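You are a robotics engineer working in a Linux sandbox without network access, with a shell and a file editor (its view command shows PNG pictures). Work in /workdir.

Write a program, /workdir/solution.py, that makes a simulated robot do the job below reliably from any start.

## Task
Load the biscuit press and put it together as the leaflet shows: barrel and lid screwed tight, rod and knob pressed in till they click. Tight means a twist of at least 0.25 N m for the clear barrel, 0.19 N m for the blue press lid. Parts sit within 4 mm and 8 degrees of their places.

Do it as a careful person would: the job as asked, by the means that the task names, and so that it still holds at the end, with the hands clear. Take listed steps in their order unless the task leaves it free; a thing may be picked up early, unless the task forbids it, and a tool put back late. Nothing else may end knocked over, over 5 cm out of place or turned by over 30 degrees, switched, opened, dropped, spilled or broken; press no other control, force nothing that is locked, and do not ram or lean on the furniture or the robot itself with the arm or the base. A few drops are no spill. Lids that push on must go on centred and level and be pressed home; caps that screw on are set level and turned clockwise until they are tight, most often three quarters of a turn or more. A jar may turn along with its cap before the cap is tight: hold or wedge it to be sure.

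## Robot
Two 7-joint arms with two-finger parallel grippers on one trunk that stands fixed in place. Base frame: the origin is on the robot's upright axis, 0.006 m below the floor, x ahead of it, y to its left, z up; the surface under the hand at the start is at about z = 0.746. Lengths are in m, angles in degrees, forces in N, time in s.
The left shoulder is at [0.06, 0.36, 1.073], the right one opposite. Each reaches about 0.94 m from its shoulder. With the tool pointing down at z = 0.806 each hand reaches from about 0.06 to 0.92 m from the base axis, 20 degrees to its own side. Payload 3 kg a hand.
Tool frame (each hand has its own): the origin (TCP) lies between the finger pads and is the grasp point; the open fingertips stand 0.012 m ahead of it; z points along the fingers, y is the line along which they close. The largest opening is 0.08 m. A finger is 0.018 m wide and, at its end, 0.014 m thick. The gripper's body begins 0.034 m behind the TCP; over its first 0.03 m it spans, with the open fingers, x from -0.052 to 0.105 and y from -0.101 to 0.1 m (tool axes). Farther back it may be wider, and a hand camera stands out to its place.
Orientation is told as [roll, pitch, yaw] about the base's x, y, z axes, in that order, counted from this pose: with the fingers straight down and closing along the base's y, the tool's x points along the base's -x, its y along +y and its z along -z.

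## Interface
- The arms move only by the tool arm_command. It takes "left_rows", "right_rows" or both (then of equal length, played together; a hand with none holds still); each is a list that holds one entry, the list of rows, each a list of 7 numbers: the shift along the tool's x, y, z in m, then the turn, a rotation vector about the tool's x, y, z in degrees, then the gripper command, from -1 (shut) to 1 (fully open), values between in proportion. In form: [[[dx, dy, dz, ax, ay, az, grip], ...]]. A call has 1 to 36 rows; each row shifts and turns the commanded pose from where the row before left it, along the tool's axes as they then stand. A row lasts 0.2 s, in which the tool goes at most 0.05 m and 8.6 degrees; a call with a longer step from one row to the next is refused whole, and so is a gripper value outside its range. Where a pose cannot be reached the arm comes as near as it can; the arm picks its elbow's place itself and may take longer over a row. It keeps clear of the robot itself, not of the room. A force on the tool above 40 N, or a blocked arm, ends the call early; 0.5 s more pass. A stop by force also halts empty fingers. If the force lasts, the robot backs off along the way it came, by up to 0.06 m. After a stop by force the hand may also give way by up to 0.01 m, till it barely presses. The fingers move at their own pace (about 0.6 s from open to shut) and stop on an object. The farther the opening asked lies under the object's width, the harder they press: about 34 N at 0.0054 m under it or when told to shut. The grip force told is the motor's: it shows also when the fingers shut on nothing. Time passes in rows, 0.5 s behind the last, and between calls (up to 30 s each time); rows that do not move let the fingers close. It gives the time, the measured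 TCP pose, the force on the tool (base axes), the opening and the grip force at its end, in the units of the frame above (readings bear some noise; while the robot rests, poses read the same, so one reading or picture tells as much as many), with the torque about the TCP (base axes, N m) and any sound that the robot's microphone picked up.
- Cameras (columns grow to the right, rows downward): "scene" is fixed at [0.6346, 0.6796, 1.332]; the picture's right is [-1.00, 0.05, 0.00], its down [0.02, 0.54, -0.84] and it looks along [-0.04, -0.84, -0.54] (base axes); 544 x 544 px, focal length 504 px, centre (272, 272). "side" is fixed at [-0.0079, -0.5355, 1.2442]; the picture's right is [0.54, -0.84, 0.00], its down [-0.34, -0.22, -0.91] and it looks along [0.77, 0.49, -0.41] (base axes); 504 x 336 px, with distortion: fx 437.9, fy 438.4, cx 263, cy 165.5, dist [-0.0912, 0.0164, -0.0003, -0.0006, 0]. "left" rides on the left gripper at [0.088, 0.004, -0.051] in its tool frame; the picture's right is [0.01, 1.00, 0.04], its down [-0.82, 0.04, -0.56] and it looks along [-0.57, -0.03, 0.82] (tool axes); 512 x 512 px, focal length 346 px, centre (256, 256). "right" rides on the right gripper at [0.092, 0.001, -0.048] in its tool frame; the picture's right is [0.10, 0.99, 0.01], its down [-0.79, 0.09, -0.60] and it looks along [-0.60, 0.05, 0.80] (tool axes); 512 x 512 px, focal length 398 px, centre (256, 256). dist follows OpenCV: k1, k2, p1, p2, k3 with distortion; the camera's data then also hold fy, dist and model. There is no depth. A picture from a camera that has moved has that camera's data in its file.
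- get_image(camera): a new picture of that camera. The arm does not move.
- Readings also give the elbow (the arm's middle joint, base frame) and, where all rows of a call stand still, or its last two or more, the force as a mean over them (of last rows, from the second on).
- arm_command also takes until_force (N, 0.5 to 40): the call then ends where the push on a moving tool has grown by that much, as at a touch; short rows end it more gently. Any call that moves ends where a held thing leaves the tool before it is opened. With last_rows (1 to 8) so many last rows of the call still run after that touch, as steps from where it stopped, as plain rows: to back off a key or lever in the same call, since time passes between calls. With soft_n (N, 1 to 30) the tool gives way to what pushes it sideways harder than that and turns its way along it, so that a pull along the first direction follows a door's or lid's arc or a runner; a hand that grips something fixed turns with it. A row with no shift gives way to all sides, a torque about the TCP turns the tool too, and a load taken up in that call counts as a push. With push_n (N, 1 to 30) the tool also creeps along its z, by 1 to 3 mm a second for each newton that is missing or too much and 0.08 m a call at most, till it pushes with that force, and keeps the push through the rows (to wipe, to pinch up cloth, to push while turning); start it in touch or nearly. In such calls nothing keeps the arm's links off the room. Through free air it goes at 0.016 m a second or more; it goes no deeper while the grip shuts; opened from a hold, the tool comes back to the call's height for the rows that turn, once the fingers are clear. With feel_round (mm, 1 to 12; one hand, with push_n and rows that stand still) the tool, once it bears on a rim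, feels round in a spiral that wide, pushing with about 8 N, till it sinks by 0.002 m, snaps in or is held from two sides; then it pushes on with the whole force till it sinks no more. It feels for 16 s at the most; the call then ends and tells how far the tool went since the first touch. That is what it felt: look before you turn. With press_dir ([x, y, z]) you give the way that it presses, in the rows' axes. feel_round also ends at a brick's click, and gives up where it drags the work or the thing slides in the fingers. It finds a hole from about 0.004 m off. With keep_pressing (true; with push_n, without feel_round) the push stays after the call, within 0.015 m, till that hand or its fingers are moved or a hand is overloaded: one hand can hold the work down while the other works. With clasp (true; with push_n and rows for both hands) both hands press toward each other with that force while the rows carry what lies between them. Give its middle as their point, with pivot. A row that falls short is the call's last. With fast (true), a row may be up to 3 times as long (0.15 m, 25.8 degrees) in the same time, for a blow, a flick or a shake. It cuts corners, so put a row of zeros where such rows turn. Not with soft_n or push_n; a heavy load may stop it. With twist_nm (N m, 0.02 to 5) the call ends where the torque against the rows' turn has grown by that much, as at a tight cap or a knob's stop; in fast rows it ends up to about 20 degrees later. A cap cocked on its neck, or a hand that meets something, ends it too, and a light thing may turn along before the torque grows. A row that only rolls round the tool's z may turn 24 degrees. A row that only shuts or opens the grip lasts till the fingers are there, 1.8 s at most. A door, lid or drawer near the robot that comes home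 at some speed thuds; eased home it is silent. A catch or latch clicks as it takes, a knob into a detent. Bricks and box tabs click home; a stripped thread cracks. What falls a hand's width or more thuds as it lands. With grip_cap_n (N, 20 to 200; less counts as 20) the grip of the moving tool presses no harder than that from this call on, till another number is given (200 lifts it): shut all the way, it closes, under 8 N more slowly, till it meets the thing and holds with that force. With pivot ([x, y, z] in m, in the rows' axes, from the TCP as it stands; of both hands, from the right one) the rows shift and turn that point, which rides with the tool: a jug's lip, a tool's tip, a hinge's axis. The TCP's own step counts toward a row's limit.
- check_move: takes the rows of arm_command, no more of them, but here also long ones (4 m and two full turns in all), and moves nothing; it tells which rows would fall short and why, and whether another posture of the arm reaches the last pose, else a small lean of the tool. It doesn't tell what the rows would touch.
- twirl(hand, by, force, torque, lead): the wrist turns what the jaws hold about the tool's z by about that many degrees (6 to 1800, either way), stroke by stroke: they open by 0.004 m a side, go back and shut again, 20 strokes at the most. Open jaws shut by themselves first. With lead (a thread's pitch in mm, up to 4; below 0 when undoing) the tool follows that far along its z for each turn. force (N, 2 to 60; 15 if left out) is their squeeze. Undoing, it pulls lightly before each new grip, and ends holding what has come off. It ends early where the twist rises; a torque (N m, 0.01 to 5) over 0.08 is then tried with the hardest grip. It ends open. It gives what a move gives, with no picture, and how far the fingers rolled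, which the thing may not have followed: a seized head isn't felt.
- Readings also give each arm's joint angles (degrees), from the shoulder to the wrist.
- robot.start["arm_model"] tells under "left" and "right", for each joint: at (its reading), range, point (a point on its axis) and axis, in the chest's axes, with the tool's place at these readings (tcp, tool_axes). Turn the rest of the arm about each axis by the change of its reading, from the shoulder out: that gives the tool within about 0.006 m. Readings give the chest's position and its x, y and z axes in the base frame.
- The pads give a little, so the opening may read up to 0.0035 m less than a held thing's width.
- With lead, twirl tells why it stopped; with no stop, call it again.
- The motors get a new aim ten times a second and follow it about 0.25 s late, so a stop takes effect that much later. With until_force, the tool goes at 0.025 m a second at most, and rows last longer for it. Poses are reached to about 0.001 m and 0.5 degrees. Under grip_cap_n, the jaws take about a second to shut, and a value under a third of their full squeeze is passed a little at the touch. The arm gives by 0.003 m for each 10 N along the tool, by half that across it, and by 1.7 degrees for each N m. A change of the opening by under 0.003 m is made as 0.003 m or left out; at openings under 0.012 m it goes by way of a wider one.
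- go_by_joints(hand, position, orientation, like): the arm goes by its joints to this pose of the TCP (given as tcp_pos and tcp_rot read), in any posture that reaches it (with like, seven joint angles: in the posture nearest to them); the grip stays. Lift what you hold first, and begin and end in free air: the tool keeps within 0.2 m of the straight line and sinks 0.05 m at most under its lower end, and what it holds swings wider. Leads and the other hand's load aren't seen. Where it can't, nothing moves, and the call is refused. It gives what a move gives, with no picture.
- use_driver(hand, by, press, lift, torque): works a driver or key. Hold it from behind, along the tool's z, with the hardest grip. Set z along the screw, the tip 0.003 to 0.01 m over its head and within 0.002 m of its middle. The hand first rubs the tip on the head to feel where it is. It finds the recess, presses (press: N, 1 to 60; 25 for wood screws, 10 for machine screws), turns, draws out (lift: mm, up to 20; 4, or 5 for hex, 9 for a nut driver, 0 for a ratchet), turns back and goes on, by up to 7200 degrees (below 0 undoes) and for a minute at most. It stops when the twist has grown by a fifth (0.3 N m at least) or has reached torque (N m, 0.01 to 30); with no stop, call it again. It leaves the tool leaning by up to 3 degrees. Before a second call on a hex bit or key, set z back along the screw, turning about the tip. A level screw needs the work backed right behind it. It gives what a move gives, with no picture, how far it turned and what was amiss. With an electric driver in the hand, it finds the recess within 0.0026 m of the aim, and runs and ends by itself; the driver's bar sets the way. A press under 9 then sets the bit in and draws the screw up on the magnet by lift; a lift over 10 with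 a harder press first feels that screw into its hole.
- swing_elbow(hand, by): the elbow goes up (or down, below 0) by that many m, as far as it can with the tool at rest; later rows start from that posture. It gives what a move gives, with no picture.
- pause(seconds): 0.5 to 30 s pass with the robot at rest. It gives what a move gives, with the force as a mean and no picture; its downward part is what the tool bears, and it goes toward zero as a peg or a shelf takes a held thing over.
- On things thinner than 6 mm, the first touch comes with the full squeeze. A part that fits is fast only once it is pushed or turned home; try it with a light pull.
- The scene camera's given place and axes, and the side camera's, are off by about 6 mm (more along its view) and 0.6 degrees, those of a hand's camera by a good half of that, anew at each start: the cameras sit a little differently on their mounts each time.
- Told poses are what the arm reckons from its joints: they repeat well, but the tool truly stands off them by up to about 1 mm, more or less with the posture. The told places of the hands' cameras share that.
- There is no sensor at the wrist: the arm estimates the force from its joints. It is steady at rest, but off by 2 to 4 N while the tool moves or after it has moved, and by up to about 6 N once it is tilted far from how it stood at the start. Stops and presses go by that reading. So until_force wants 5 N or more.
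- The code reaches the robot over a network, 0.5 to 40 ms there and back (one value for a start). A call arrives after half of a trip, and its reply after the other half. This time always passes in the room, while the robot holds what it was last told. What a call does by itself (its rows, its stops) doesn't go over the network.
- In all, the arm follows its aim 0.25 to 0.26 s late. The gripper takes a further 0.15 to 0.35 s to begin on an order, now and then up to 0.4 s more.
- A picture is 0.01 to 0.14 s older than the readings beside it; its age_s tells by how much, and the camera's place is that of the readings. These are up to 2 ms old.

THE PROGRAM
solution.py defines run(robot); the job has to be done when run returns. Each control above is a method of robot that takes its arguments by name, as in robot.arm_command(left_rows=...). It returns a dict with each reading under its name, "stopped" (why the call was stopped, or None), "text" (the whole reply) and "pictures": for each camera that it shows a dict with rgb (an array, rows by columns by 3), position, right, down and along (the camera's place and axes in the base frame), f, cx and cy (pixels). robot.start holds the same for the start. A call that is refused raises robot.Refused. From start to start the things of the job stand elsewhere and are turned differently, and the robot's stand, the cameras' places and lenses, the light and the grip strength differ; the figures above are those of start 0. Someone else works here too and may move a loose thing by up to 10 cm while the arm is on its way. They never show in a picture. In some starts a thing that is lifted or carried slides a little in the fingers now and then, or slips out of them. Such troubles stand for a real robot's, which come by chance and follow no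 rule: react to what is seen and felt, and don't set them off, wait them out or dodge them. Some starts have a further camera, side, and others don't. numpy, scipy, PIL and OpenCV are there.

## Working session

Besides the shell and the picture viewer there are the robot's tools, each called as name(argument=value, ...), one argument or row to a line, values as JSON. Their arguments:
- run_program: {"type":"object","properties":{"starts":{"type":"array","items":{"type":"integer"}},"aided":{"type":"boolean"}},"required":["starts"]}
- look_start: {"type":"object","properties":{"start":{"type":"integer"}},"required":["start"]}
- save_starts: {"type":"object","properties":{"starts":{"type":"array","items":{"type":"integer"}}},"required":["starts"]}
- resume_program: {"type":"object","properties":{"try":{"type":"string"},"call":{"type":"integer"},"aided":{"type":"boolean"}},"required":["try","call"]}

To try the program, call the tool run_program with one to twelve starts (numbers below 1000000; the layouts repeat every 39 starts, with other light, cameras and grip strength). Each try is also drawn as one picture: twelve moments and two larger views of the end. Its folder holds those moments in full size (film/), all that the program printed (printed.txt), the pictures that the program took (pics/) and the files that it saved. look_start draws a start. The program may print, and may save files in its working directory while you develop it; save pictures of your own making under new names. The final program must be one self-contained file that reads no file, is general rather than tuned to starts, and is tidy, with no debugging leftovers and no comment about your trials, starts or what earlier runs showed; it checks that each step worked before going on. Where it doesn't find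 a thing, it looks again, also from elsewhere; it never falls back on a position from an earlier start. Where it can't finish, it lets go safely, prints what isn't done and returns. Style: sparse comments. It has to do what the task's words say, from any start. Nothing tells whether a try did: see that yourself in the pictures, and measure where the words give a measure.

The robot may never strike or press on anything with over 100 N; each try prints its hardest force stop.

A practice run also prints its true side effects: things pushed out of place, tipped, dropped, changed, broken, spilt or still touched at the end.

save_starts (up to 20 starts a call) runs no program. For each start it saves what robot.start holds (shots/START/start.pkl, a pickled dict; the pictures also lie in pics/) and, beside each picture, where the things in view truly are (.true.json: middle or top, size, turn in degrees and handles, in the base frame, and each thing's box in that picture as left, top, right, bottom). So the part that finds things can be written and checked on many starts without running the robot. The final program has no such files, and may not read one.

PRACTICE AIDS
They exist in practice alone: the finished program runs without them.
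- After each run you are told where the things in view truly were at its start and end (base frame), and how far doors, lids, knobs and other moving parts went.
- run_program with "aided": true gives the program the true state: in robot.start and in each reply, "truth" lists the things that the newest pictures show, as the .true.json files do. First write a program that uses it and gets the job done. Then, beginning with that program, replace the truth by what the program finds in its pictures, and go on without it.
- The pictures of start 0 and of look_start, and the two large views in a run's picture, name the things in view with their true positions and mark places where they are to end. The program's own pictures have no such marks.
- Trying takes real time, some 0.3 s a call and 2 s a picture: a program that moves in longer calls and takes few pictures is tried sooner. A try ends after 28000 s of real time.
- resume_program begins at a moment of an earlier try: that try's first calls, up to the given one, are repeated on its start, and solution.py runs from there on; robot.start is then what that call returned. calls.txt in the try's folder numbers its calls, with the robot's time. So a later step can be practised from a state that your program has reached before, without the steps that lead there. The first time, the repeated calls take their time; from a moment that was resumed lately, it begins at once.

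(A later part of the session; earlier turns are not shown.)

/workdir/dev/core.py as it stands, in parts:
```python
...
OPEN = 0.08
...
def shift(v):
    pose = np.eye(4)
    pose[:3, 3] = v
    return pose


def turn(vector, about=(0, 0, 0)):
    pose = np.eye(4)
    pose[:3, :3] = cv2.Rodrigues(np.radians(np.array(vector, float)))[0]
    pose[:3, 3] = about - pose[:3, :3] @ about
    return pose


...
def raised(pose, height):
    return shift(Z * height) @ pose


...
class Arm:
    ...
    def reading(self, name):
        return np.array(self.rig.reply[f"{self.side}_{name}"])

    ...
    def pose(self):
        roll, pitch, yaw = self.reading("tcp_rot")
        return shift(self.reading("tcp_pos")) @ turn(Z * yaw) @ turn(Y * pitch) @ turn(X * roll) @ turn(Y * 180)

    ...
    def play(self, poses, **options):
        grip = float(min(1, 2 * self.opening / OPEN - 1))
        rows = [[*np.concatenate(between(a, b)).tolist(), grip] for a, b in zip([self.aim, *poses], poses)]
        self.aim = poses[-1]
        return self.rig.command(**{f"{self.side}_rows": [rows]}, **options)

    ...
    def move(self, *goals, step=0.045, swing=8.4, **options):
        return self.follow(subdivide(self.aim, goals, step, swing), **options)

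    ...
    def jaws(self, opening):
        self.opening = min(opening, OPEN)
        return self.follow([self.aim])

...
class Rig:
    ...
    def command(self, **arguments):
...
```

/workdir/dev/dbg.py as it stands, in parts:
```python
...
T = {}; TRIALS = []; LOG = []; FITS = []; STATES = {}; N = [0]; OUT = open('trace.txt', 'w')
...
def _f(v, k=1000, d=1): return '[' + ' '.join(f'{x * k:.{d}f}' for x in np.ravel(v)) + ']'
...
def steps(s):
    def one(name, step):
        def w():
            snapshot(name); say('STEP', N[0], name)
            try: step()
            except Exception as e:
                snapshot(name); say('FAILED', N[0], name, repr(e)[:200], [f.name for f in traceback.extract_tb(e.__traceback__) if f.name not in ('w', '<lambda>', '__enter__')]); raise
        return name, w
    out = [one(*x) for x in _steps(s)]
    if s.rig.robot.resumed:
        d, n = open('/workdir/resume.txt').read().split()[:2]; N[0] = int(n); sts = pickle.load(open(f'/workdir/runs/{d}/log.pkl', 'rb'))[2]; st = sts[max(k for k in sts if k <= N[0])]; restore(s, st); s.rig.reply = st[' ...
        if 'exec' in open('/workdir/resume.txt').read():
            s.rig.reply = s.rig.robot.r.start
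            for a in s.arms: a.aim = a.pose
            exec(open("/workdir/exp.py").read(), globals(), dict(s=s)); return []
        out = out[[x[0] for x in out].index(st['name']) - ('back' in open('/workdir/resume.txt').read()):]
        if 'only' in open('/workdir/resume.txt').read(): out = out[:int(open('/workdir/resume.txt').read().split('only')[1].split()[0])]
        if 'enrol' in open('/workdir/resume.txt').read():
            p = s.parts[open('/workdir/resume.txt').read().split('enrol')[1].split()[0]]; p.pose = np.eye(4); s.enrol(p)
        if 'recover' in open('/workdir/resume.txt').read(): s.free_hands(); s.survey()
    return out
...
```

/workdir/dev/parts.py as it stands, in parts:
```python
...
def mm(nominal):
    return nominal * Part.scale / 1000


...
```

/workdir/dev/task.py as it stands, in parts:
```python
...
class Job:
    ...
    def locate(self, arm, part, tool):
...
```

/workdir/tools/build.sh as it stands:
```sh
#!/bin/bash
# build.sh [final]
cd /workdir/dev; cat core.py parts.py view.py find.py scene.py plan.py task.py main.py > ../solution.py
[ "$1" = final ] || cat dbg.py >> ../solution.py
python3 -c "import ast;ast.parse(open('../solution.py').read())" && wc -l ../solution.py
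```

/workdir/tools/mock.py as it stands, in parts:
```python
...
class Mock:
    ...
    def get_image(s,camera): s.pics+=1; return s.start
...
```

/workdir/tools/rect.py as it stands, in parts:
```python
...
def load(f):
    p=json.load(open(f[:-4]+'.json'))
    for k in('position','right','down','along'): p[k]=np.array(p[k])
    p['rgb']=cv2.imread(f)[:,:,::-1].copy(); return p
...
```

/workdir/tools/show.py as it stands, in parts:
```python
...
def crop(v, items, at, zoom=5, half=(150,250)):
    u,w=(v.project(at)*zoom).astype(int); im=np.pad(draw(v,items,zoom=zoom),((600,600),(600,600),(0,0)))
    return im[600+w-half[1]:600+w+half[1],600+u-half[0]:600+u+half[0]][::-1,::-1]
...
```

```bash
cd /workdir && for r in 077_start5017 075_start206; do grep "STEP.*dough" runs/$r/trace.txt | head -1;  grep -A45 "pick [0-9]* dough" runs/$r/trace.txt | grep "reach\|grip" | head -18 | awk '{print $2,$3,$4,$5,$6,$(NF-1),$NF}' | tr '\n' ';'; echo; done; ls exp*.py; python3 -c "
import pickle
L=pickle.load(open('runs/077_start5017/log.pkl','rb'))[0]
print(L[-1]['T']['dough'])"
```

```text
592 reach/trim l 9 645 51.8 0.0;593 grip/jaws l 1 646 43.7 0.0;594 grip/jaws l 1 647 commanded p'};595 grip/jaws l 1 649 28.7 2.2;596 pick/grip l 8 651 31.5 0.2;597 pick/grip l 2 652 31.5 0.5;598 grip/squeeze l 2 653 31.5 0.3;599 grip/squeeze l 2 654 31.5 0.6;600 grip/squeeze l 2 655 31.5 0.2;601 pick/grip l 2 656 31.5 0.5;602 grip/jaws l 1 657 43.7 0.1;603 grip/jaws l 1 658 commanded p'};604 grip/jaws l 1 659 25.5 7.4;605 pick/grip l 8 661 25.9 7.1;606 pick/grip l 2 662 25.5 7.1;607 grip/squeeze l 2 663 25.5 6.7;608 grip/squeeze l 2 664 25.5 6.4;609 grip/squeeze l 2 664 25.5 6.6;
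STEP 445 load the dough
455 reach/trim l 10 705 52.9 0.1;456 grip/jaws l 1 706 45.0 0.0;457 grip/jaws l 1 707 commanded p'};458 grip/jaws l 1 708 32.3 0.0;459 pick/grip l 8 710 32.3 0.4;460 pick/grip l 2 711 32.3 0.1;461 grip/squeeze l 2 712 32.3 0.4;462 grip/squeeze l 2 713 32.3 0.4;463 grip/squeeze l 2 714 32.3 0.1;464 pick/grip l 2 715 32.3 0.1;465 grip/jaws l 1 716 45.3 0.1;466 grip/jaws l 1 717 commanded p'};467 grip/jaws l 1 718 27.0 3.2;468 pick/grip l 8 720 27.0 4.3;469 pick/grip l 2 721 27.0 3.4;470 grip/squeeze l 2 722 27.0 3.4;471 grip/squeeze l 2 722 27.0 3.3;472 grip/squeeze l 2 724 27.0 4.1;
exp.py
{'name': 'chilled dough log', 'centre': [0.431, 0.296, 0.78], 'size': [0.036, 0.036, 0.074], 'yaw': -12.0, 'tilt': 0, 'foot_top_z': [0.743, 0.817], 'call': 1263}
```

```bash
cd /workdir && grep -h " 594 grip\| 603 grip" runs/077_start5017/trace.txt | cut -c1-330; grep -h " 457 grip" runs/075_start206/trace.txt | cut -c1-330;  grep -A45 "pick [0-9]* dough" runs/075_start208/trace.txt | grep grip | head -4 | cut -c1-250
cat > exp.py <<'EOF'
def go(s):
    arm=min(s.arms,key=lambda a:a.pose[2,3]); arm.opening=arm.width; arm.load={}
    w=mm(38.5)
    def log(tag,n=3):
        out=[]
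        for i in range(n):
            arm.play([arm.aim]); out.append('%.1f/%.1f%s'%(1e3*arm.width,arm.reading('finger_force'),'!' if s.rig.reply['stopped'] else ''))
        print(tag,'%.1f'%(1e3*arm.opening),*out)
    base=arm.aim
    for i,seq in enumerate([(4,1,-2,-5),(4,-2.3,-5.4),(6,-1.2,-4.3),(6,-3,-6.1)]):
        for d in seq:
            arm.opening=w+d/1000; log(d,1 if d>0 else 5)
        arm.jaws(w+0.016); arm.move(turn(Z*45*(i+1)*(1 if arm.reading('joint angles')[6]>-45 else -1)*0+Z*[45,-45,90,0][i],base[:3,3])@base)
    Job.free_hands=lambda s:0
go(s)
EOF
echo "077_start5017 592 exec" > resume.txt; bash tools/build.sh
```

```text
  . 594 grip/jaws l 1 647 [739.6 384.5 794.6] [0 0 0] F [1 -0 -2] Tz 0.14 0.16 w 30.8 0.0 !! {'stopped': 'stopped in row 1 (left hand): the held thing left the tool; the commanded p'} 
  . 603 grip/jaws l 1 658 [740.7 384.3 795.8] [0 -0 0] F [1 -0 -0] Tz 0.11 0.15 w 25.5 7.0 !! {'stopped': 'stopped in row 1 (left hand): the held thing left the tool; the commanded p'} 
  . 457 grip/jaws l 1 707 [686.8 210.7 789.3] [-0 0 0] F [-0 -2 1] Tz 0.05 -0.04 w 25.8 15.4 !! {'stopped': 'stopped in row 1 (left hand): the held thing left the tool; the commanded p'} 
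  . 455 grip/jaws l 1 688 [590.5 196.1 790.1] [0 -0 -15] F [-1 1 -0] Tz 0.13 0.2 w 47.0 0.1  
  . 456 grip/jaws l 1 690 [590.6 196.1 790.4] [0 -0 -15] F [-0 1 0] Tz 0.14 0.2 w 34.8 2.8  
  . 457 pick/grip l 8 692 [590.6 196.1 790.4] [0 -0 -15] F [-0 1 0] Tz 0.14 0.21 w 34.8 2.7  
  . 458 pick/grip l 2 692 [589.9 196.1 798.0] [0 -0 -15] F [-0 0 -2] Tz -0.02 0.2 w 34.8 2.8  
2253 ../solution.py
```

resume_program(
  try="077_start5017",
  call=592,
  aided=true,
)

```text
start 5017: the program ran to its end; ended at 699 s after 54 calls; force stops 0; side effects: none; picture: runs/080_start5017/film.png
truly, at the start (base frame, m): press foot middle [0.583, 0.235, 0.754], turned -145.0 degrees; star disc middle [0.546, 0.405, 0.773], turned 99.0 degrees; chilled dough log middle [0.74, 0.384, 0.78], turned -9.0 degrees; white piston middle [0.487, 0.217, 0.756], turned -160.0 degrees; red dosing collar middle [0.711, 0.326, 0.751], turned 127.0 degrees; black cross handle middle [0.725, 0.049, 0.75], turned -153.0 degrees; clear barrel middle [0.778, 0.234, 0.765], turned -137.0 degrees; piston rod middle [0.558, 0.339, 0.789], turned -156.0 degrees; blue press lid middle [0.774, 0.135, 0.755], turned -159.0 degrees; blue end knob middle [0.633, 0.119, 0.751], turned 68.0 degrees; red lollipop middle [0.583, 0.531, 0.78], turned -113.0 degrees; parts holder middle [0.55, 0.375, 0.757], turned -79.0 degrees; biscuit fence middle [0.539, 0.57, 0.766], turned -113.0 degrees; biscuit tree middle [0.609, 0.593, 0.781], turned -113.0 degrees; biscuit rack middle [0.582, 0.602, 0.751], turned -113.0 degrees; biscuit fence middle [0.574, 0.656, 0.766], turned -113.0 degrees
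truly, at the end (base frame, m): press foot middle [0.479, -0.001, 0.754], turned -147.0 degrees; star disc middle [0.48, -0.001, 0.755], turned -35.0 degrees; chilled dough log middle [0.741, 0.384, 0.78], turned -11.0 degrees; white piston middle [0.487, 0.217, 0.756], turned -160.0 degrees; red dosing collar middle [0.711, 0.326, 0.751], turned 127.0 degrees; black cross handle middle [0.725, 0.049, 0.75], turned -153.0 degrees; clear barrel middle [0.778, 0.234, 0.765], turned -137.0 degrees; piston rod middle [0.558, 0.339, 0.789], turned -156.0 degrees; blue press lid middle [0.774, 0.135, 0.755], turned -159.0 degrees; blue end knob middle [0.633, 0.119, 0.751], turned 68.0 degrees; parts holder middle [0.55, 0.375, 0.757], turned -79.0 degrees; red lollipop middle [0.583, 0.531, 0.78], turned -113.0 degrees; press leaflet middle [0.961, 0.268, 0.885], turned -79.0 degrees; biscuit tree middle [0.609, 0.593, 0.781], turned -113.0 degrees; biscuit rack middle [0.582, 0.602, 0.751], turned -113.0 degrees; biscuit fence middle [0.539, 0.57, 0.766], turned -113.0 degrees
4 39.7 39.9/0.1
1 36.7 36.7/0.5
-2 33.7 32.9/0.9! 32.9/1.9 32.9/1.6 32.9/1.9 32.9/1.0
-5 30.7 25.2/12.7! 30.4/1.1 30.8/0.7 30.8/0.4 30.8/0.3
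4 39.7 39.5/0.1
-2.3 33.4 33.9/0.2 33.9/0.1 33.9/0.3 33.9/0.7 33.9/0.1
-5.4 30.3 29.0/4.1! 29.0/2.8 29.0/3.3 29.0/3.4 29.0/3.7
6 41.7 42.0/0.1
-1.2 34.5 35.0/0.0 35.0/0.0 35.0/0.0 35.0/0.0 35.0/0.1
-4.3 31.4 30.4/2.2! 30.4/2.3 30.4/2.1 30.4/2.4 30.4/2.1
6 41.7 41.6/0.0
-3 32.7 26.6/11.5! 32.2/0.1 32.5/0.5 32.5/0.7 32.5/0.8
-6.1 29.6 28.7/2.9! 28.7/3.2 28.7/4.0 28.3/3.1 28.7/3.4
The press is loaded and put together.
```

```bash
cd /workdir && cat > exp.py <<'EOF'
def go(s):
    import time
    arm=min(s.arms,key=lambda a:a.pose[2,3]); arm.opening=arm.width; arm.load={}
    w=mm(38.5)
    def st(): return '%.1f/%.1f%s(%.1f)'%(1e3*arm.width,arm.reading('finger_force'),'!' if s.rig.reply['stopped'] else '',s.rig.reply['t']%100)
    base=arm.aim
    for i,(a,d) in enumerate([(16,-5.3),(16,-5.3),(8,-5.3),(8,-5.3),(30,-5.3),(30,-5.3),(16,-6.5),(16,-6.5)]):
        arm.jaws(w+a/1000); arm.move(raised(base,0.001))
        arm.opening=w+d/1000; arm.play([base]); out=[st()]
        time.sleep(1)
        for _ in range(3): arm.play([base]*2); out.append(st())
        print(a,d,'%.1f'%(1e3*arm.opening),*out)
    arm.jaws(w+0.016)
    Job.free_hands=lambda s:0
go(s)
EOF
```

```text
(no output)
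```

resume_program(
  try="077_start5017",
  call=592,
  aided=true,
)

```text
start 5017: the program ran to its end; ended at 701 s after 50 calls; force stops 0; side effects: none; picture: runs/081_start5017/film.png
truly, at the start (base frame, m): press foot middle [0.583, 0.235, 0.754], turned -145.0 degrees; star disc middle [0.546, 0.405, 0.773], turned 99.0 degrees; chilled dough log middle [0.74, 0.384, 0.78], turned -9.0 degrees; white piston middle [0.487, 0.217, 0.756], turned -160.0 degrees; red dosing collar middle [0.711, 0.326, 0.751], turned 127.0 degrees; black cross handle middle [0.725, 0.049, 0.75], turned -153.0 degrees; clear barrel middle [0.778, 0.234, 0.765], turned -137.0 degrees; piston rod middle [0.558, 0.339, 0.789], turned -156.0 degrees; blue press lid middle [0.774, 0.135, 0.755], turned -159.0 degrees; blue end knob middle [0.633, 0.119, 0.751], turned 68.0 degrees; red lollipop middle [0.583, 0.531, 0.78], turned -113.0 degrees; parts holder middle [0.55, 0.375, 0.757], turned -79.0 degrees; biscuit fence middle [0.539, 0.57, 0.766], turned -113.0 degrees; biscuit tree middle [0.609, 0.593, 0.781], turned -113.0 degrees; biscuit rack middle [0.582, 0.602, 0.751], turned -113.0 degrees; biscuit fence middle [0.574, 0.656, 0.766], turned -113.0 degrees
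truly, at the end (base frame, m): press foot middle [0.479, -0.001, 0.754], turned -147.0 degrees; star disc middle [0.48, -0.001, 0.755], turned -35.0 degrees; chilled dough log middle [0.739, 0.384, 0.78], turned -11.0 degrees; white piston middle [0.487, 0.217, 0.756], turned -160.0 degrees; red dosing collar middle [0.711, 0.326, 0.751], turned 127.0 degrees; black cross handle middle [0.725, 0.049, 0.75], turned -153.0 degrees; clear barrel middle [0.778, 0.234, 0.765], turned -137.0 degrees; piston rod middle [0.558, 0.339, 0.789], turned -156.0 degrees; blue press lid middle [0.774, 0.135, 0.755], turned -159.0 degrees; blue end knob middle [0.633, 0.119, 0.751], turned 68.0 degrees; parts holder middle [0.55, 0.375, 0.757], turned -79.0 degrees; red lollipop middle [0.583, 0.531, 0.78], turned -113.0 degrees; press leaflet middle [0.961, 0.268, 0.885], turned -79.0 degrees; biscuit tree middle [0.609, 0.593, 0.781], turned -113.0 degrees; biscuit rack middle [0.582, 0.602, 0.751], turned -113.0 degrees; biscuit fence middle [0.539, 0.57, 0.766], turned -113.0 degrees
16 -5.3 30.4 29.4/5.5!(47.6) 29.4/5.6(49.5) 29.4/6.0(50.5) 29.4/5.7(51.4)
16 -5.3 30.4 29.0/6.4!(54.3) 29.0/6.3(56.2) 29.0/6.8(57.2) 29.0/6.0(58.1)
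8 -5.3 30.4 29.0/6.2!(61.1) 29.0/6.1(63.0) 29.0/6.5(64.0) 29.0/6.4(64.9)
8 -5.3 30.4 29.7/5.2!(67.8) 29.7/4.7(69.7) 29.7/4.8(70.7) 29.7/5.0(71.6)
30 -5.3 30.4 29.7/5.1!(74.8) 29.7/5.3(76.8) 29.7/4.9(77.7) 29.7/5.0(78.7)
30 -5.3 30.4 29.7/5.6!(81.7) 29.7/5.7(83.7) 29.7/5.1(84.6) 29.7/5.6(85.6)
16 -6.5 29.2 29.0/5.2!(88.3) 29.0/5.4(90.3) 29.0/5.4(91.2) 29.0/5.9(92.1)
16 -6.5 29.2 29.0/3.2!(95.6) 29.4/4.6(97.6) 29.4/4.8(98.5) 29.4/4.8(99.5)
The press is loaded and put together.
```

```bash
cd /workdir && cat > exp.py <<'EOF'
def go(s):
    import time
    arm=min(s.arms,key=lambda a:a.pose[2,3]); arm.opening=arm.width; arm.load={}
    w=mm(38.5)
    def st(): return '%.1f/%.1f%s'%(1e3*(arm.width-arm.opening),arm.reading('finger_force'),'!' if s.rig.reply['stopped'] else '')
    base=arm.aim
    for mode in ('moving','still'):
      for a in (16,8):
        out=[]
        for d in (3,3.6,4.2,4.8,5.3,5.8)*2:
            arm.opening=w+a/1000; arm.play([raised(base,0.001*(mode=='moving'))]*4)
            arm.opening=w-d/1000; arm.play([base]); o=st()
            arm.play([base]*4); out.append(o+'>'+st())
        print(mode,a,*out)
    arm.jaws(w+0.016)
    Job.free_hands=lambda s:0
go(s)
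EOF
echo "075_start206 455 exec" > resume.txt
```

```text
(no output)
```

resume_program(
  try="075_start206",
  call=455,
  aided=true,
)

```text
start 206: the program ran to its end; ended at 898 s after 146 calls; force stops 0; side effects: none; picture: runs/082_start206/film.png
truly, at the start (base frame, m): press foot middle [0.562, 0.003, 0.747], turned -67.0 degrees; star disc middle [0.52, 0.354, 0.766], turned 96.0 degrees; chilled dough log middle [0.686, 0.212, 0.774], turned 148.0 degrees; white piston middle [0.694, -0.083, 0.748], turned -31.0 degrees; red dosing collar middle [0.622, 0.065, 0.744], turned 121.0 degrees; black cross handle middle [0.645, 0.298, 0.743], turned -147.0 degrees; clear barrel middle [0.487, 0.143, 0.758], turned -74.0 degrees; piston rod middle [0.529, 0.289, 0.783], turned -114.0 degrees; blue press lid middle [0.815, 0.025, 0.748], turned -60.0 degrees; blue end knob middle [0.618, -0.035, 0.744], turned -56.0 degrees; parts holder middle [0.522, 0.327, 0.75], turned -79.0 degrees; press leaflet middle [0.833, 0.347, 0.865], turned -85.0 degrees; red lollipop middle [0.635, 0.548, 0.774], turned -103.0 degrees
truly, at the end (base frame, m): press foot middle [0.463, -0.029, 0.747], turned -130.0 degrees; star disc middle [0.464, -0.03, 0.748], turned -102.0 degrees; chilled dough log middle [0.685, 0.211, 0.774], turned 147.0 degrees; white piston middle [0.694, -0.083, 0.748], turned -31.0 degrees; red dosing collar middle [0.622, 0.065, 0.744], turned 121.0 degrees; black cross handle middle [0.645, 0.298, 0.743], turned -147.0 degrees; clear barrel middle [0.463, -0.029, 0.798], turned -98.0 degrees; piston rod middle [0.529, 0.289, 0.783], turned -114.0 degrees; blue press lid middle [0.816, 0.024, 0.748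], turned -60.0 degrees; blue end knob middle [0.618, -0.035, 0.744], turned -56.0 degrees; press leaflet middle [0.833, 0.347, 0.865], turned -85.0 degrees; parts holder middle [0.522, 0.327, 0.75], turned -79.0 degrees; red lollipop middle [0.635, 0.548, 0.774], turned -103.0 degrees; biscuit fence middle [0.582, 0.58, 0.76], turned -103.0 degrees; biscuit tree middle [0.651, 0.617, 0.775], turned -103.0 degrees; biscuit rack middle [0.622, 0.621, 0.744], turned -103.0 degrees
moving 16 -0.6/2.2!>-0.6/2.2 -6.3/13.8!>0.5/0.1 0.2/0.6>0.2/0.3 -0.1/0.0>0.1/1.1 -1.3/1.7>-1.3/1.1 -0.9/1.8!>-1.1/1.8 0.2/0.1>0.2/0.1 -0.3/0.1>-0.3/0.0 0.3/0.0>0.3/0.1 -6.6/12.3>0.3/0.0 -0.1/0.2>-0.1/0.0 -1.7/2.1>-1.8/1.8
moving 8 0.3/0.0>0.3/0.0 -0.0/0.1>-0.0/0.0 -0.4/0.1>-0.4/0.1 0.2/0.0>0.2/0.1 -0.2/0.4>-0.2/0.2 -1.7/1.5>-1.8/1.2 0.3/0.1>0.3/0.0 -0.0/0.1>-0.0/0.0 -0.4/0.1>-0.4/0.1 0.2/0.1>0.2/0.1 -0.1/0.2>-0.1/0.9 -1.7/1.7>-1.7/2.1
still 16 -0.6/0.0>-0.6/0.2 -0.0/0.0>-0.0/0.1 -0.3/0.0>-0.3/0.0 0.3/0.0>0.3/0.0 -0.1/0.3>-0.1/0.6 -1.7/2.9>1.1/0.0 0.3/0.0>0.3/0.1 -0.1/0.0>-0.1/0.1 -0.5/0.0>-0.5/0.0 0.1/0.0>0.1/0.1 -0.2/0.7>-0.2/0.7 -4.1/22.1>0.4/0.0
still 8 -0.2/0.0>-0.2/0.0 0.4/0.1>0.4/0.2 -0.1/0.1>-0.1/0.0 0.5/0.1>0.5/0.0 -0.1/0.0>-0.1/0.1 0.4/0.0>0.4/0.1 -0.2/0.0>-0.2/0.1 0.4/0.1>0.4/0.1 -0.1/0.1>-0.1/0.0 0.5/0.1>0.5/0.1 -0.1/0.1>-0.1/0.1 0.4/0.0>0.4/0.1
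The press is loaded and put together.
```

```bash
cd /workdir && ls runs/076_start5013/pics | grep png | sort -n | awk 'NR>84' | tr '\n' ' ' | cut -c1-900; cat > exp.py <<'EOF'
def go(s):
    arm=min(s.arms,key=lambda a:a.pose[2,3]); arm.opening=arm.width; arm.load={}
    d=s.parts['dough']; w=mm(38.5); base=arm.aim
    def st(): return '%.1f/%.1f%s'%(1e3*(arm.width-w),arm.reading('finger_force'),'!' if s.rig.reply['stopped'] else '')
    for p in (9,12,15):
        out=[]
        for _ in range(4):
            arm.jaws(w+0.008); arm.jaws(w-p/1000); o=st(); arm.play([base]*8); out.append(o+'>'+st())
        print(p,*out)
        arm.jaws(w+0.016); arm.move(raised(base,0.06))
        try: s.locate(arm,d,base)
        except Trouble as e: print(e)
        arm.move(raised(base,0.06)); arm.move(base,step=0.01)
    Job.free_hands=lambda s:0
go(s)
EOF
echo "075_start206 601 exec" > resume.txt; sed -i 's/st = sts\[max(k for k in sts if k <= N\[0\])\]/st = sts[max(k for k in sts if k <= N[0])]/' dev/dbg.py; echo "075_start206 455 exec" > resume.txt; tail -1 runs/082_start206/calls.txt | cut -c1-80
```

```text
332_right.png 335_right.png 338_right.png 341_right.png 344_right.png 347_right.png 350_right.png 353_right.png 356_right.png 360_right.png 363_right.png 366_right.png 369_right.png 372_right.png 375_right.png 378_right.png 382_left.png 385_left.png 388_left.png 391_left.png 415_left.png 418_left.png 421_left.png 424_left.png 427_left.png 430_left.png 433_left.png 436_left.png 439_left.png 442_left.png 445_left.png 448_left.png 452_left.png 455_left.png 458_left.png 461_left.png 464_left.png 467_left.png 471_right.png 474_right.png 477_right.png 480_right.png 483_right.png 486_right.png 489_right.png 493_right.png 496_right.png 499_right.png 502_right.png 505_right.png 508_right.png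 511_right.png 514_right.png 517_right.png 520_right.png 523_right.png 528_right.png 531_right.png 547_left.png 550_left.png 554_left.png 559_right.png 572_left.png 575_left.png 586_right.png 589_right.png 594
601 897.7 s get_image
```

resume_program(
  try="075_start206",
  call=455,
  aided=true,
)

```text
start 206: the program ran to its end; ended at 793 s after 71 calls; force stops 0; side effects: none; picture: runs/083_start206/film.png
truly, at the start (base frame, m): press foot middle [0.562, 0.003, 0.747], turned -67.0 degrees; star disc middle [0.52, 0.354, 0.766], turned 96.0 degrees; chilled dough log middle [0.686, 0.212, 0.774], turned 148.0 degrees; white piston middle [0.694, -0.083, 0.748], turned -31.0 degrees; red dosing collar middle [0.622, 0.065, 0.744], turned 121.0 degrees; black cross handle middle [0.645, 0.298, 0.743], turned -147.0 degrees; clear barrel middle [0.487, 0.143, 0.758], turned -74.0 degrees; piston rod middle [0.529, 0.289, 0.783], turned -114.0 degrees; blue press lid middle [0.815, 0.025, 0.748], turned -60.0 degrees; blue end knob middle [0.618, -0.035, 0.744], turned -56.0 degrees; parts holder middle [0.522, 0.327, 0.75], turned -79.0 degrees; press leaflet middle [0.833, 0.347, 0.865], turned -85.0 degrees; red lollipop middle [0.635, 0.548, 0.774], turned -103.0 degrees
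truly, at the end (base frame, m): press foot middle [0.463, -0.029, 0.747], turned -130.0 degrees; star disc middle [0.464, -0.03, 0.748], turned -102.0 degrees; chilled dough log middle [0.686, 0.211, 0.774], turned 147.0 degrees; white piston middle [0.694, -0.083, 0.748], turned -31.0 degrees; red dosing collar middle [0.622, 0.065, 0.744], turned 121.0 degrees; black cross handle middle [0.645, 0.298, 0.743], turned -147.0 degrees; clear barrel middle [0.463, -0.029, 0.798], turned -98.0 degrees; piston rod middle [0.529, 0.289, 0.783], turned -114.0 degrees; blue press lid middle [0.816, 0.024, 0.748], turned -60.0 degrees; blue end knob middle [0.618, -0.035, 0.744], turned -56.0 degrees; press leaflet middle [0.833, 0.347, 0.865], turned -85.0 degrees; parts holder middle [0.522, 0.327, 0.75], turned -79.0 degrees; red lollipop middle [0.635, 0.548, 0.774], turned -103.0 degrees; biscuit fence middle [0.582, 0.58, 0.76], turned -103.0 degrees; biscuit tree middle [0.651, 0.617, 0.775], turned -103.0 degrees; biscuit rack middle [0.622, 0.621, 0.744], turned -103.0 degrees
9 -9.4/36.3>-14.5/17.0! -8.8/0.0>-8.8/0.6 -8.7/0.2>-8.7/0.2 -8.7/0.1>-8.7/0.4
12 -13.2/3.5>-13.2/4.4 -11.5/2.2>-11.7/2.0 -12.6/2.7>-12.6/3.0 -12.9/3.6>-12.9/3.6
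15 -14.9/0.0>-14.9/0.2 -14.9/0.1>-14.9/0.0 -14.9/0.0>-14.9/0.0 -14.9/0.0>-14.9/0.0
the dough is not where it was seen
The press is loaded and put together.
```

```bash
cd /workdir && ls runs/083_start206/pics | grep png | sort -n | tail -8 | tr '\n' ' '; grep "fit " runs/083_start206/trace.txt | cut -c1-140; python3 - <<'EOF'
from PIL import Image
import glob,os
fs=sorted(glob.glob('/workdir/runs/083_start206/pics/*left.png'),key=lambda f:int(os.path.basename(f).split('_')[0]))[-6:]
im=Image.new('RGB',(340*3,340*2))
for i,f in enumerate(fs): im.paste(Image.open(f).crop((86,40,426,380)),(340*(i//2),340*(i%2)))
im.save('/tmp/d.png')
EOF
```

```text
518_left.png 521_left.png 544_left.png 547_left.png 568_left.png 571_left.png 574_scene.png   fit locate dough [472, 475] moved [0.3 -7.1 -0.3] rot 0.0 err [0.7 -4.3 -0.9] tilt 0 grow 1.7% score 0.53 0.43
  fit clear_fits dough [472, 475] moved [1.6 -0.8 -0.4] rot 0.0 err [0.6 -4.3 -0.8] tilt 0 grow 1.7% score 0.53 0.43
  fit clear_fits dough [472, 475] moved [1.6 -0.8 -0.4] rot 0.0 err [0.6 -4.3 -0.8] tilt 0 grow 1.7% score 0.53 0.43
  fit clear_fits dough [472, 475] moved [1.9 -0.4 0.7] rot 3.2 err [18.4 -3.9 -19.5] tilt 0 grow 0.6% score 0.28 0.19
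  fit clear_fits dough [472, 475] moved [1.1 2.9 0.5] rot -2.9 err [20.1 -0.6 -19.7] tilt 0 grow 0.1% score 0.22 0.19
  fit clear_fits dough [472, 475] moved [0.3 2.2 0.1] rot 4.4 err [21.8 3.7 -20.1] tilt 0 grow -0.0% score 0.23 0.13
  fit clear_fits dough [472, 475] moved [2.1 -0.4 0.3] rot -0.1 err [18.6 -11.4 -19.9] tilt 0 grow 0.5% score 0.18 0.14
  fit locate dough [497, 500] moved [0.0 -0.6 -0.3] rot 0.0 err [0.7 -4.9 -1.2] tilt 0 grow 2.2% score 0.53 0.42
  fit clear_fits dough [497, 500] moved [1.7 -1.4 -0.4] rot 0.0 err [0.7 -4.9 -0.9] tilt 0 grow 2.1% score 0.53 0.42
  fit clear_fits dough [497, 500] moved [1.6 1.1 -0.4] rot 0.0 err [0.6 -4.9 -0.9] tilt 0 grow 2.1% score 0.53 0.42
  fit clear_fits dough [497, 500] moved [3.5 3.1 0.2] rot 0.1 err [20.0 -0.4 -19.9] tilt 0 grow -0.1% score 0.21 0.14
  fit clear_fits dough [497, 500] moved [-0.0 0.5 0.0] rot 0.2 err [19.0 -10.5 -20.2] tilt 0 grow -0.2% score 0.19 0.13
  fit clear_fits dough [497, 500] moved [2.0 0.2 -0.1] rot -1.1 err [18.5 -10.8 -20.3] tilt 0 grow -0.5% score 0.19 0.07
  fit clear_fits dough [497, 500] moved [1.7 1.6 0.4] rot 2.1 err [20.7 0.6 -19.8] tilt 0 grow 0.5% score 0.18 0.09
  fit locate dough [520, 523] moved [-1.2 -2.9 0.1] rot 0.0 err [-0.5 -7.8 -1.1] tilt 0 grow 0.6% score 0.34 0.32
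  fit clear_fits dough [520, 523] moved [0.5 -1.8 -0.2] rot 0.0 err [-0.5 -7.8 -0.6] tilt 0 grow 0.4% score 0.34 0.32
  fit clear_fits dough [520, 523] moved [0.5 0.7 -0.2] rot 0.0 err [-0.5 -7.8 -0.6] tilt 0 grow 0.4% score 0.34 0.32
  fit clear_fits dough [520, 523] moved [0.7 -0.4 0.3] rot -2.6 err [17.2 -6.4 -19.8] tilt 0 grow 0.7% score 0.20 0.18
  fit clear_fits dough [520, 523] moved [2.7 1.4 0.4] rot -2.3 err [19.2 -12.1 -19.8] tilt 0 grow 0.1% score 0.16 0.12
  fit clear_fits dough [520, 523] moved [-1.1 -1.8 0.0] rot 2.7 err [17.9 -12.8 -20.2] tilt 0 grow -0.0% score 0.19 0.04
  fit clear_fits dough [520, 523] moved [3.6 -1.0 0.2] rot -1.4 err [12.6 -9.5 -20.0] tilt 0 grow 0.3% score 0.13 0.10
```

View /tmp/d.png

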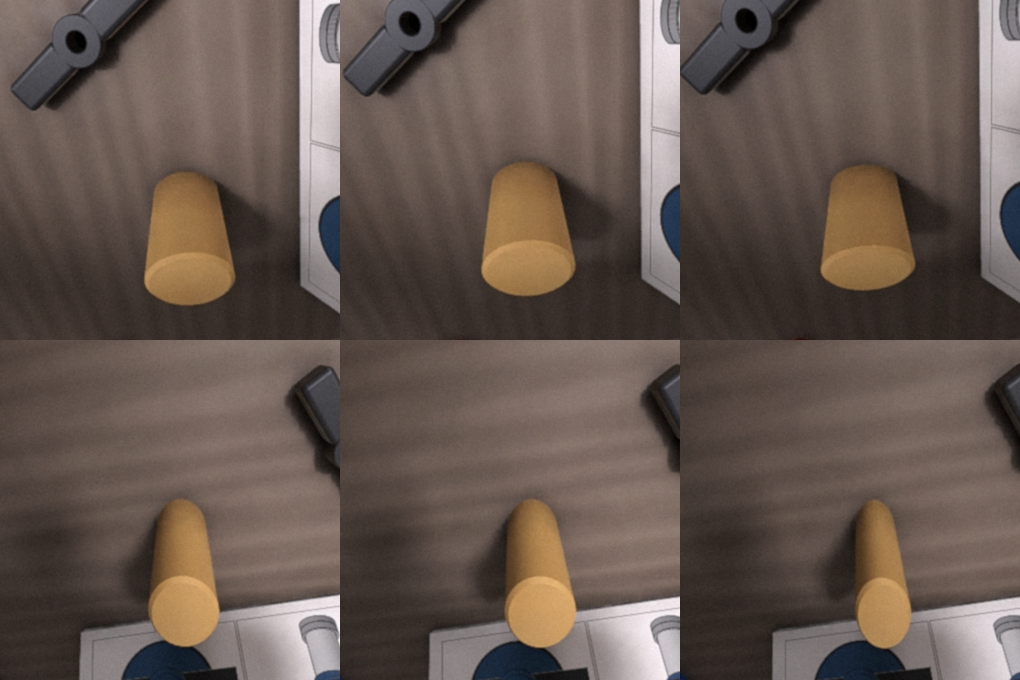

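```bash
cd /workdir && cat > exp.py <<'EOF'
def go(s):
    import time
    arm=min(s.arms,key=lambda a:a.pose[2,3]); arm.opening=arm.width; arm.load={}
    w=mm(38.5); base=arm.aim
    def st(): return '%.1f/%.1f%s'%(1e3*(arm.width-w),arm.reading('finger_force'),'!' if s.rig.reply['stopped'] else '')
    g=lambda o: 2*o/OPEN-1
    out=[]
    for d in (4.2,4.7,5.2,5.7,6.2)*5:
        arm.opening=w+0.008; arm.play([raised(base,0.001)]*4)
        a=w-d/1000; arm.opening=a+0.0013; arm.aim=base
        s.rig.command(**{arm.side+'_rows':[[[0,0,0.0005,0,0,0,g(a)],[0,0,0.0005,0,0,0,g(arm.opening)]]]}); o=st()
        arm.play([base]*5); out.append('%.1f:'%d+o+'>'+st())
    print('wider',*out); out=[]
    for d in (4.2,4.7,5.2,5.7,6.2)*3:
        arm.opening=w+0.008; arm.play([base]*4,grip_cap_n=20)
        arm.opening=w-d/1000; arm.play([base],grip_cap_n=20); o=st()
        arm.play([base]*5); out.append('%.1f:'%d+o+'>'+st())
    print('cap',*out)
    arm.jaws(w+0.016)
    Job.free_hands=lambda s:0
go(s)
EOF
```

```text
(no output)
```

resume_program(
  try="075_start206",
  call=455,
)

```text
start 206: the program ran to its end; ended at 879 s after 121 calls; force stops 0; side effects: none; picture: runs/084_start206/film.png
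truly, at the start (base frame, m): press foot middle [0.562, 0.003, 0.747], turned -67.0 degrees; star disc middle [0.52, 0.354, 0.766], turned 96.0 degrees; chilled dough log middle [0.686, 0.212, 0.774], turned 148.0 degrees; white piston middle [0.694, -0.083, 0.748], turned -31.0 degrees; red dosing collar middle [0.622, 0.065, 0.744], turned 121.0 degrees; black cross handle middle [0.645, 0.298, 0.743], turned -147.0 degrees; clear barrel middle [0.487, 0.143, 0.758], turned -74.0 degrees; piston rod middle [0.529, 0.289, 0.783], turned -114.0 degrees; blue press lid middle [0.815, 0.025, 0.748], turned -60.0 degrees; blue end knob middle [0.618, -0.035, 0.744], turned -56.0 degrees; parts holder middle [0.522, 0.327, 0.75], turned -79.0 degrees; press leaflet middle [0.833, 0.347, 0.865], turned -85.0 degrees; red lollipop middle [0.635, 0.548, 0.774], turned -103.0 degrees
truly, at the end (base frame, m): press foot middle [0.463, -0.029, 0.747], turned -130.0 degrees; star disc middle [0.464, -0.03, 0.748], turned -102.0 degrees; chilled dough log middle [0.686, 0.211, 0.774], turned 147.0 degrees; white piston middle [0.694, -0.083, 0.748], turned -31.0 degrees; red dosing collar middle [0.622, 0.065, 0.744], turned 121.0 degrees; black cross handle middle [0.645, 0.298, 0.743], turned -147.0 degrees; clear barrel middle [0.463, -0.029, 0.798], turned -98.0 degrees; piston rod middle [0.529, 0.289, 0.783], turned -114.0 degrees; blue press lid middle [0.816, 0.024, 0.748], turned -60.0 degrees; blue end knob middle [0.618, -0.035, 0.744], turned -56.0 degrees; press leaflet middle [0.833, 0.347, 0.865], turned -85.0 degrees; parts holder middle [0.522, 0.327, 0.75], turned -79.0 degrees; red lollipop middle [0.635, 0.548, 0.774], turned -103.0 degrees; biscuit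 fence middle [0.582, 0.58, 0.76], turned -103.0 degrees; biscuit tree middle [0.651, 0.617, 0.775], turned -103.0 degrees; biscuit rack middle [0.622, 0.621, 0.744], turned -103.0 degrees
wider 4.2:-2.7/0.0>-2.7/0.0 4.7:-4.6/0.5>-4.6/0.6 5.2:-5.4/0.5>-5.5/0.9 5.7:-3.9/0.2>-3.9/0.0 6.2:-4.7/0.0>-4.7/0.2 4.2:-3.7/0.0>-3.7/0.1 4.7:-4.7/0.2>-4.7/0.1 5.2:-4.7/0.0>-4.7/0.1 5.7:-5.7/0.1>-5.7/0.1 6.2:-5.7/0.0>-5.7/0.1 4.2:-3.7/0.1>-3.7/0.1 4.7:-4.7/0.0>-4.7/0.0 5.2:-4.7/0.1>-4.7/0.1 5.7:-5.7/0.1>-5.7/0.1 6.2:-5.7/0.1>-5.7/0.2 4.2:-3.7/0.1>-3.7/0.1 4.7:-4.7/0.0>-4.7/0.0 5.2:-4.7/0.0>-4.7/0.1 5.7:-5.7/0.0>-5.7/0.1 6.2:-5.7/0.0>-5.7/0.0 4.2:-3.7/0.0>-3.7/0.1 4.7:-4.7/0.0>-4.7/0.1 5.2:-4.7/0.1>-4.7/0.0 5.7:-5.7/0.0>-5.7/0.1 6.2:-5.7/0.0>-5.7/0.0
cap 4.2:-4.1/0.2>-4.1/0.0 4.7:-5.1/0.0>-5.1/0.1 5.2:-5.1/0.0>-5.1/0.0 5.7:-5.7/0.0>-5.7/0.1 6.2:-6.0/0.1>-6.0/0.1 4.2:-4.5/0.2>-4.5/0.2 4.7:-2.3/0.0>-5.4/0.1 5.2:-5.2/0.1>-5.2/0.1 5.7:-5.1/0.0>-5.1/0.0 6.2:-6.1/0.0>-6.1/0.0 4.2:-2.1/0.0>-5.1/0.0 4.7:-5.1/0.0>-5.1/0.1 5.2:-4.9/0.0>-4.9/0.0 5.7:-5.8/0.1>-5.8/0.1 6.2:-5.4/0.0>-5.4/0.0
The press is loaded and put together.
```

```bash
cd /workdir && cat > exp.py <<'EOF'
def go(s):
    import time
    arm=min(s.arms,key=lambda a:a.pose[2,3]); arm.opening=arm.width; arm.load={}
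    w=mm(38.5); base=arm.aim; h=arm.side; R=s.rig.robot.r
    R.get_image(camera=h)
    r=R.check_move(**{h+'_rows':[[[0,0,0,0,0,0,1]]]}); print(list(r)[:12])
    poll=(lambda: R.check_move(**{h+'_rows':[[[0,0,0,0,0,0,1]]]})) if h+'_gripper_width' in r else (lambda: R.get_image(camera=h))
    def st(r,t0): return '%.2f:%.1f/%.1f%s'%(r['t']-t0,1e3*(r[h+'_gripper_width']-w),r[h+'_finger_force'],'!' if r.get('stopped') else '')
    for d in (5.3,5.3,4,4):
        arm.opening=0.08; arm.play([raised(base,0.001)]*5); t0=s.rig.reply['t']
        arm.opening=w-d/1000; arm.play([base]); out=[st(s.rig.reply,t0)]
        for i in range(8): time.sleep(0.02); out.append(st(poll(),t0))
        arm.play([base]); out.append('| '+st(s.rig.reply,t0))
        print(d,*out)
    arm.jaws(w+0.016)
    Job.free_hands=lambda s:0
go(s)
EOF
```

```text
(no output)
```

resume_program(
  try="075_start206",
  call=455,
)

```text
start 206: the program ran to its end; ended at 708 s after 5 calls; force stops 0; side effects: pr dough is still touched; picture: runs/085_start206/film.png
truly, at the start (base frame, m): press foot middle [0.562, 0.003, 0.747], turned -67.0 degrees; star disc middle [0.52, 0.354, 0.766], turned 96.0 degrees; chilled dough log middle [0.686, 0.212, 0.774], turned 148.0 degrees; white piston middle [0.694, -0.083, 0.748], turned -31.0 degrees; red dosing collar middle [0.622, 0.065, 0.744], turned 121.0 degrees; black cross handle middle [0.645, 0.298, 0.743], turned -147.0 degrees; clear barrel middle [0.487, 0.143, 0.758], turned -74.0 degrees; piston rod middle [0.529, 0.289, 0.783], turned -114.0 degrees; blue press lid middle [0.815, 0.025, 0.748], turned -60.0 degrees; blue end knob middle [0.618, -0.035, 0.744], turned -56.0 degrees; parts holder middle [0.522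, 0.327, 0.75], turned -79.0 degrees; press leaflet middle [0.833, 0.347, 0.865], turned -85.0 degrees; red lollipop middle [0.635, 0.548, 0.774], turned -103.0 degrees
truly, at the end (base frame, m): press foot middle [0.463, -0.029, 0.747], turned -130.0 degrees; star disc middle [0.464, -0.03, 0.748], turned -102.0 degrees; chilled dough log middle [0.686, 0.211, 0.774], turned 147.0 degrees; white piston middle [0.694, -0.083, 0.748], turned -31.0 degrees; red dosing collar middle [0.622, 0.065, 0.744], turned 121.0 degrees; black cross handle middle [0.645, 0.298, 0.743], turned -147.0 degrees; clear barrel middle [0.463, -0.029, 0.798], turned -98.0 degrees; piston rod middle [0.529, 0.289, 0.783], turned -114.0 degrees; blue press lid middle [0.816, 0.024, 0.748], turned -60.0 degrees; blue end knob middle [0.618, -0.035, 0.744], turned -56.0 degrees; press leaflet middle [0.833, 0.347, 0.865], turned -85.0 degrees; parts holder middle [0.522, 0.327, 0.75], turned -79.0 degrees; red lollipop middle [0.635, 0.548, 0.774], turned -103.0 degrees; biscuit fence middle [0.582, 0.58, 0.76], turned -103.0 degrees; biscuit tree middle [0.651, 0.617, 0.775], turned -103.0 degrees; biscuit rack middle [0.622, 0.621, 0.744], turned -103.0 degrees
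['stopped', 'text', 'every row is in reach', 'pictures']
CRASH
```

```bash
cd /workdir && tail -6 runs/085_start206/trace.txt | cut -c1-200; grep " go \|/go" runs/085_start206/trace.txt | cut -c1-220; ls runs/085_start206/pics | grep png | sort -n | tail -3;  python3 - <<'EOF'
from PIL import Image
import glob,os
fs=sorted(glob.glob('/workdir/runs/085_start206/pics/*left.png'),key=lambda f:int(os.path.basename(f).split('_')[0]))[-2:]
im=Image.new('RGB',(1024,512))
for i,f in enumerate(fs): im.paste(Image.open(f),(512*i,0))
im.resize((800,400)).save('/tmp/d.png')
EOF
```

```text
  File "<string>", line 17, in <module>
  File "<string>", line 12, in go
  File "<string>", line 8, in st
KeyError: 't'

END t 708 k 0.9619 table 0.7353 cpu 0
  . 456 <module>/go l 5 707 [686.5 210.9 789.6] [-0 0 0] F [-1 -2 0] Tz 0.03 -0.04 w 80.0 0.1  
  . 457 <module>/go l 1 708 [686.5 211.3 789.4] [-0 0 0] F [-1 -2 2] Tz 0.03 -0.03 w 25.6 13.9 !! {'stopped': 'stopped in row 1 (left hand): the held thing left the tool; the commanded p'} 
502_left.png
506_left.png
```

View /tmp/d.png

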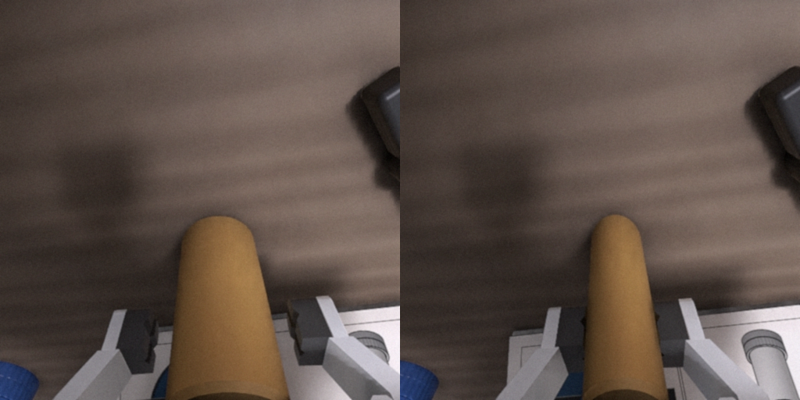

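```bash
cd /workdir && cat > exp.py <<'EOF'
def go(s):
    import time
    arm=min(s.arms,key=lambda a:a.pose[2,3]); arm.opening=arm.width; arm.load={}
    w=mm(38.5); base=arm.aim; h=arm.side
    def st(): return '%.1f/%.1f%s'%(1e3*(arm.width-w),arm.reading('finger_force'),'!' if s.rig.reply['stopped'] else '')
    def tr():
        s.rig.robot.get_image(camera=h); t=T['dough']; return '%s t%s'%(_f(np.array(t['centre'])-base[:3,3],d=0),t['tilt'])
    print(tr())
    for d,off in ((4.5,0),(5.5,0),(5,1.5),(5,-1.5),(6.5,0)):
        b=base@shift(Y*off/1000)
        arm.jaws(w+0.012); arm.move(raised(b,0.04))
        arm.jaws(w-d/1000); arm.play([arm.aim]*3); arm.opening=arm.width+0.0005; out=[st()]
        for z in (0.03,0.025,0.02,0.01,0):
            arm.move(raised(b,z),step=0.003); out.append(st()+'F%.0f'%arm.reading('force')[2])
        out.append(tr()); arm.move(raised(b,0.02),step=0.004); arm.play([arm.aim]*15); out+=[st(),tr()]; arm.move(b,step=0.004)
        print(d,off,*out)
    out=[]
    for d in (4.2,4.7,5.2,5.7)*2:
        arm.opening=w+0.016; arm.play([raised(base,0.006)]*5); t=s.rig.reply['t']
        arm.opening=w-d/1000; arm.play([base]); o=st()+'(%.1f)'%(s.rig.reply['t']-t); time.sleep(1)
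        arm.play([base]*5); out.append('%.1f:'%d+o+'>'+st())
    print('moving',*out)
    arm.jaws(w+0.016)
    Job.free_hands=lambda s:0
go(s)
EOF
```

```text
(no output)
```

resume_program(
  try="075_start206",
  call=455,
  aided=true,
)

```text
start 206: the program ran to its end; ended at 836 s after 98 calls; force stops 1, the hardest at 40 N; side effects: none; picture: runs/086_start206/film.png
truly, at the start (base frame, m): press foot middle [0.562, 0.003, 0.747], turned -67.0 degrees; star disc middle [0.52, 0.354, 0.766], turned 96.0 degrees; chilled dough log middle [0.686, 0.212, 0.774], turned 148.0 degrees; white piston middle [0.694, -0.083, 0.748], turned -31.0 degrees; red dosing collar middle [0.622, 0.065, 0.744], turned 121.0 degrees; black cross handle middle [0.645, 0.298, 0.743], turned -147.0 degrees; clear barrel middle [0.487, 0.143, 0.758], turned -74.0 degrees; piston rod middle [0.529, 0.289, 0.783], turned -114.0 degrees; blue press lid middle [0.815, 0.025, 0.748], turned -60.0 degrees; blue end knob middle [0.618, -0.035, 0.744], turned -56.0 degrees; parts holder middle [0.522, 0.327, 0.75], turned -79.0 degrees; press leaflet middle [0.833, 0.347, 0.865], turned -85.0 degrees; red lollipop middle [0.635, 0.548, 0.774], turned -103.0 degrees
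truly, at the end (base frame, m): press foot middle [0.463, -0.029, 0.747], turned -130.0 degrees; star disc middle [0.464, -0.03, 0.748], turned -102.0 degrees; chilled dough log middle [0.698, 0.212, 0.764], turned 140.0 degrees; white piston middle [0.694, -0.083, 0.748], turned -31.0 degrees; red dosing collar middle [0.622, 0.065, 0.744], turned 121.0 degrees; black cross handle middle [0.645, 0.298, 0.743], turned -147.0 degrees; clear barrel middle [0.463, -0.029, 0.798], turned -98.0 degrees; piston rod middle [0.529, 0.289, 0.783], turned -114.0 degrees; blue press lid middle [0.816, 0.024, 0.748], turned -60.0 degrees; blue end knob middle [0.618, -0.035, 0.744], turned -56.0 degrees; press leaflet middle [0.833, 0.347, 0.865], turned -85.0 degrees; parts holder middle [0.522, 0.327, 0.75], turned -79.0 degrees; red lollipop middle [0.635, 0.548, 0.774], turned -103.0 degrees; biscuit fence middle [0.582, 0.58, 0.76], turned -103.0 degrees; biscuit tree middle [0.651, 0.617, 0.775], turned -103.0 degrees; biscuit rack middle [0.622, 0.621, 0.744], turned -103.0 degrees
[-0 1 -15] t0
4.5 0 -4.0/0.1 -3.9/0.1F3 -3.9/0.7F9 -3.4/2.2F14 -3.4/2.7F3 -3.2/3.2F2 [-0 -1 -15] t0 -3.6/1.8 [1 -1 1] t0
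5.5 0 -5.5/0.0 -5.4/0.0F2 -5.4/0.7F8 -5.4/0.2F4 -5.4/0.1F18 -5.4/1.3F15 [3 -1 -30] t2 -5.5/0.1 [2 0 -24] t1
5 1.5 -5.5/0.1 -5.5/0.1F-0 -5.5/0.0F0 -5.5/0.1F0 -5.4/1.0F9 -5.4/0.5F15 [5 1 -30] t2 -5.5/0.2 [5 2 -24] t1
5 -1.5 -5.5/0.0 -5.5/0.1F-1 -5.5/0.1F-0 -5.5/0.1F-1 -5.4/0.6F13 -5.4/0.1!F-0 [6 1 -29] t1 -5.5/0.0 [6 1 -25] t1
6.5 0 -6.3/0.1 -6.3/0.1F1 -6.3/0.0F1 -6.3/0.0F1 -6.3/0.1F3 -6.3/0.3F11 [11 1 -31] t1 -6.3/0.1 [11 1 -25] t1
moving 4.2:-4.6/0.2!(1.6)>-4.5/0.2 4.7:-4.5/0.3(1.3)>-4.5/0.3 5.2:-5.4/0.7(1.3)>-5.4/0.7 5.7:-7.2/2.2(1.2)>-7.5/1.8 4.2:-4.3/0.5(1.2)>-4.3/0.6 4.7:-11.4/11.6(1.3)>-4.5/0.8 5.2:-5.4/0.8(1.3)>-5.4/0.4 5.7:-7.3/2.1(1.2)>-7.5/1.4
The press is loaded and put together.
```

```bash
cd /workdir && cat > exp.py <<'EOF'
def go(s):
    import time
    arm=min(s.arms,key=lambda a:a.pose[2,3]); arm.opening=arm.width; arm.load={}
    w=mm(38.5); base=arm.aim; h=arm.side; c=w
    def st(): return '%.1f/%.1f%s'%(1e3*(arm.width-w),arm.reading('finger_force'),'!' if s.rig.reply['stopped'] else '')
    g=lambda o: 2*o/OPEN-1
    for mode,n in (('cap',4),('ramp',3)):
        out=[]
        for d in (3.7,4.2,4.7,5.2)*n:
            arm.opening=c+0.008; arm.play([base],grip_cap_n=20 if mode=='cap' else 200)
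            arm.opening=c-d/1000
            if mode=='cap': arm.play([base])
            else: s.rig.command(**{h+'_rows':[[[0,0,0,0,0,0,g(o)] for o in np.linspace(c+0.007,arm.opening,14)]]})
            o=st(); arm.play([base]*5); out.append('%.1f:'%(1e3*(arm.opening-w))+o+'>'+st())
            if arm.reading('finger_force')<0.8: c=arm.width
        print(mode,*out)
    arm.jaws(w+0.016)
    Job.free_hands=lambda s:0
go(s)
EOF
```

```text
(no output)
```

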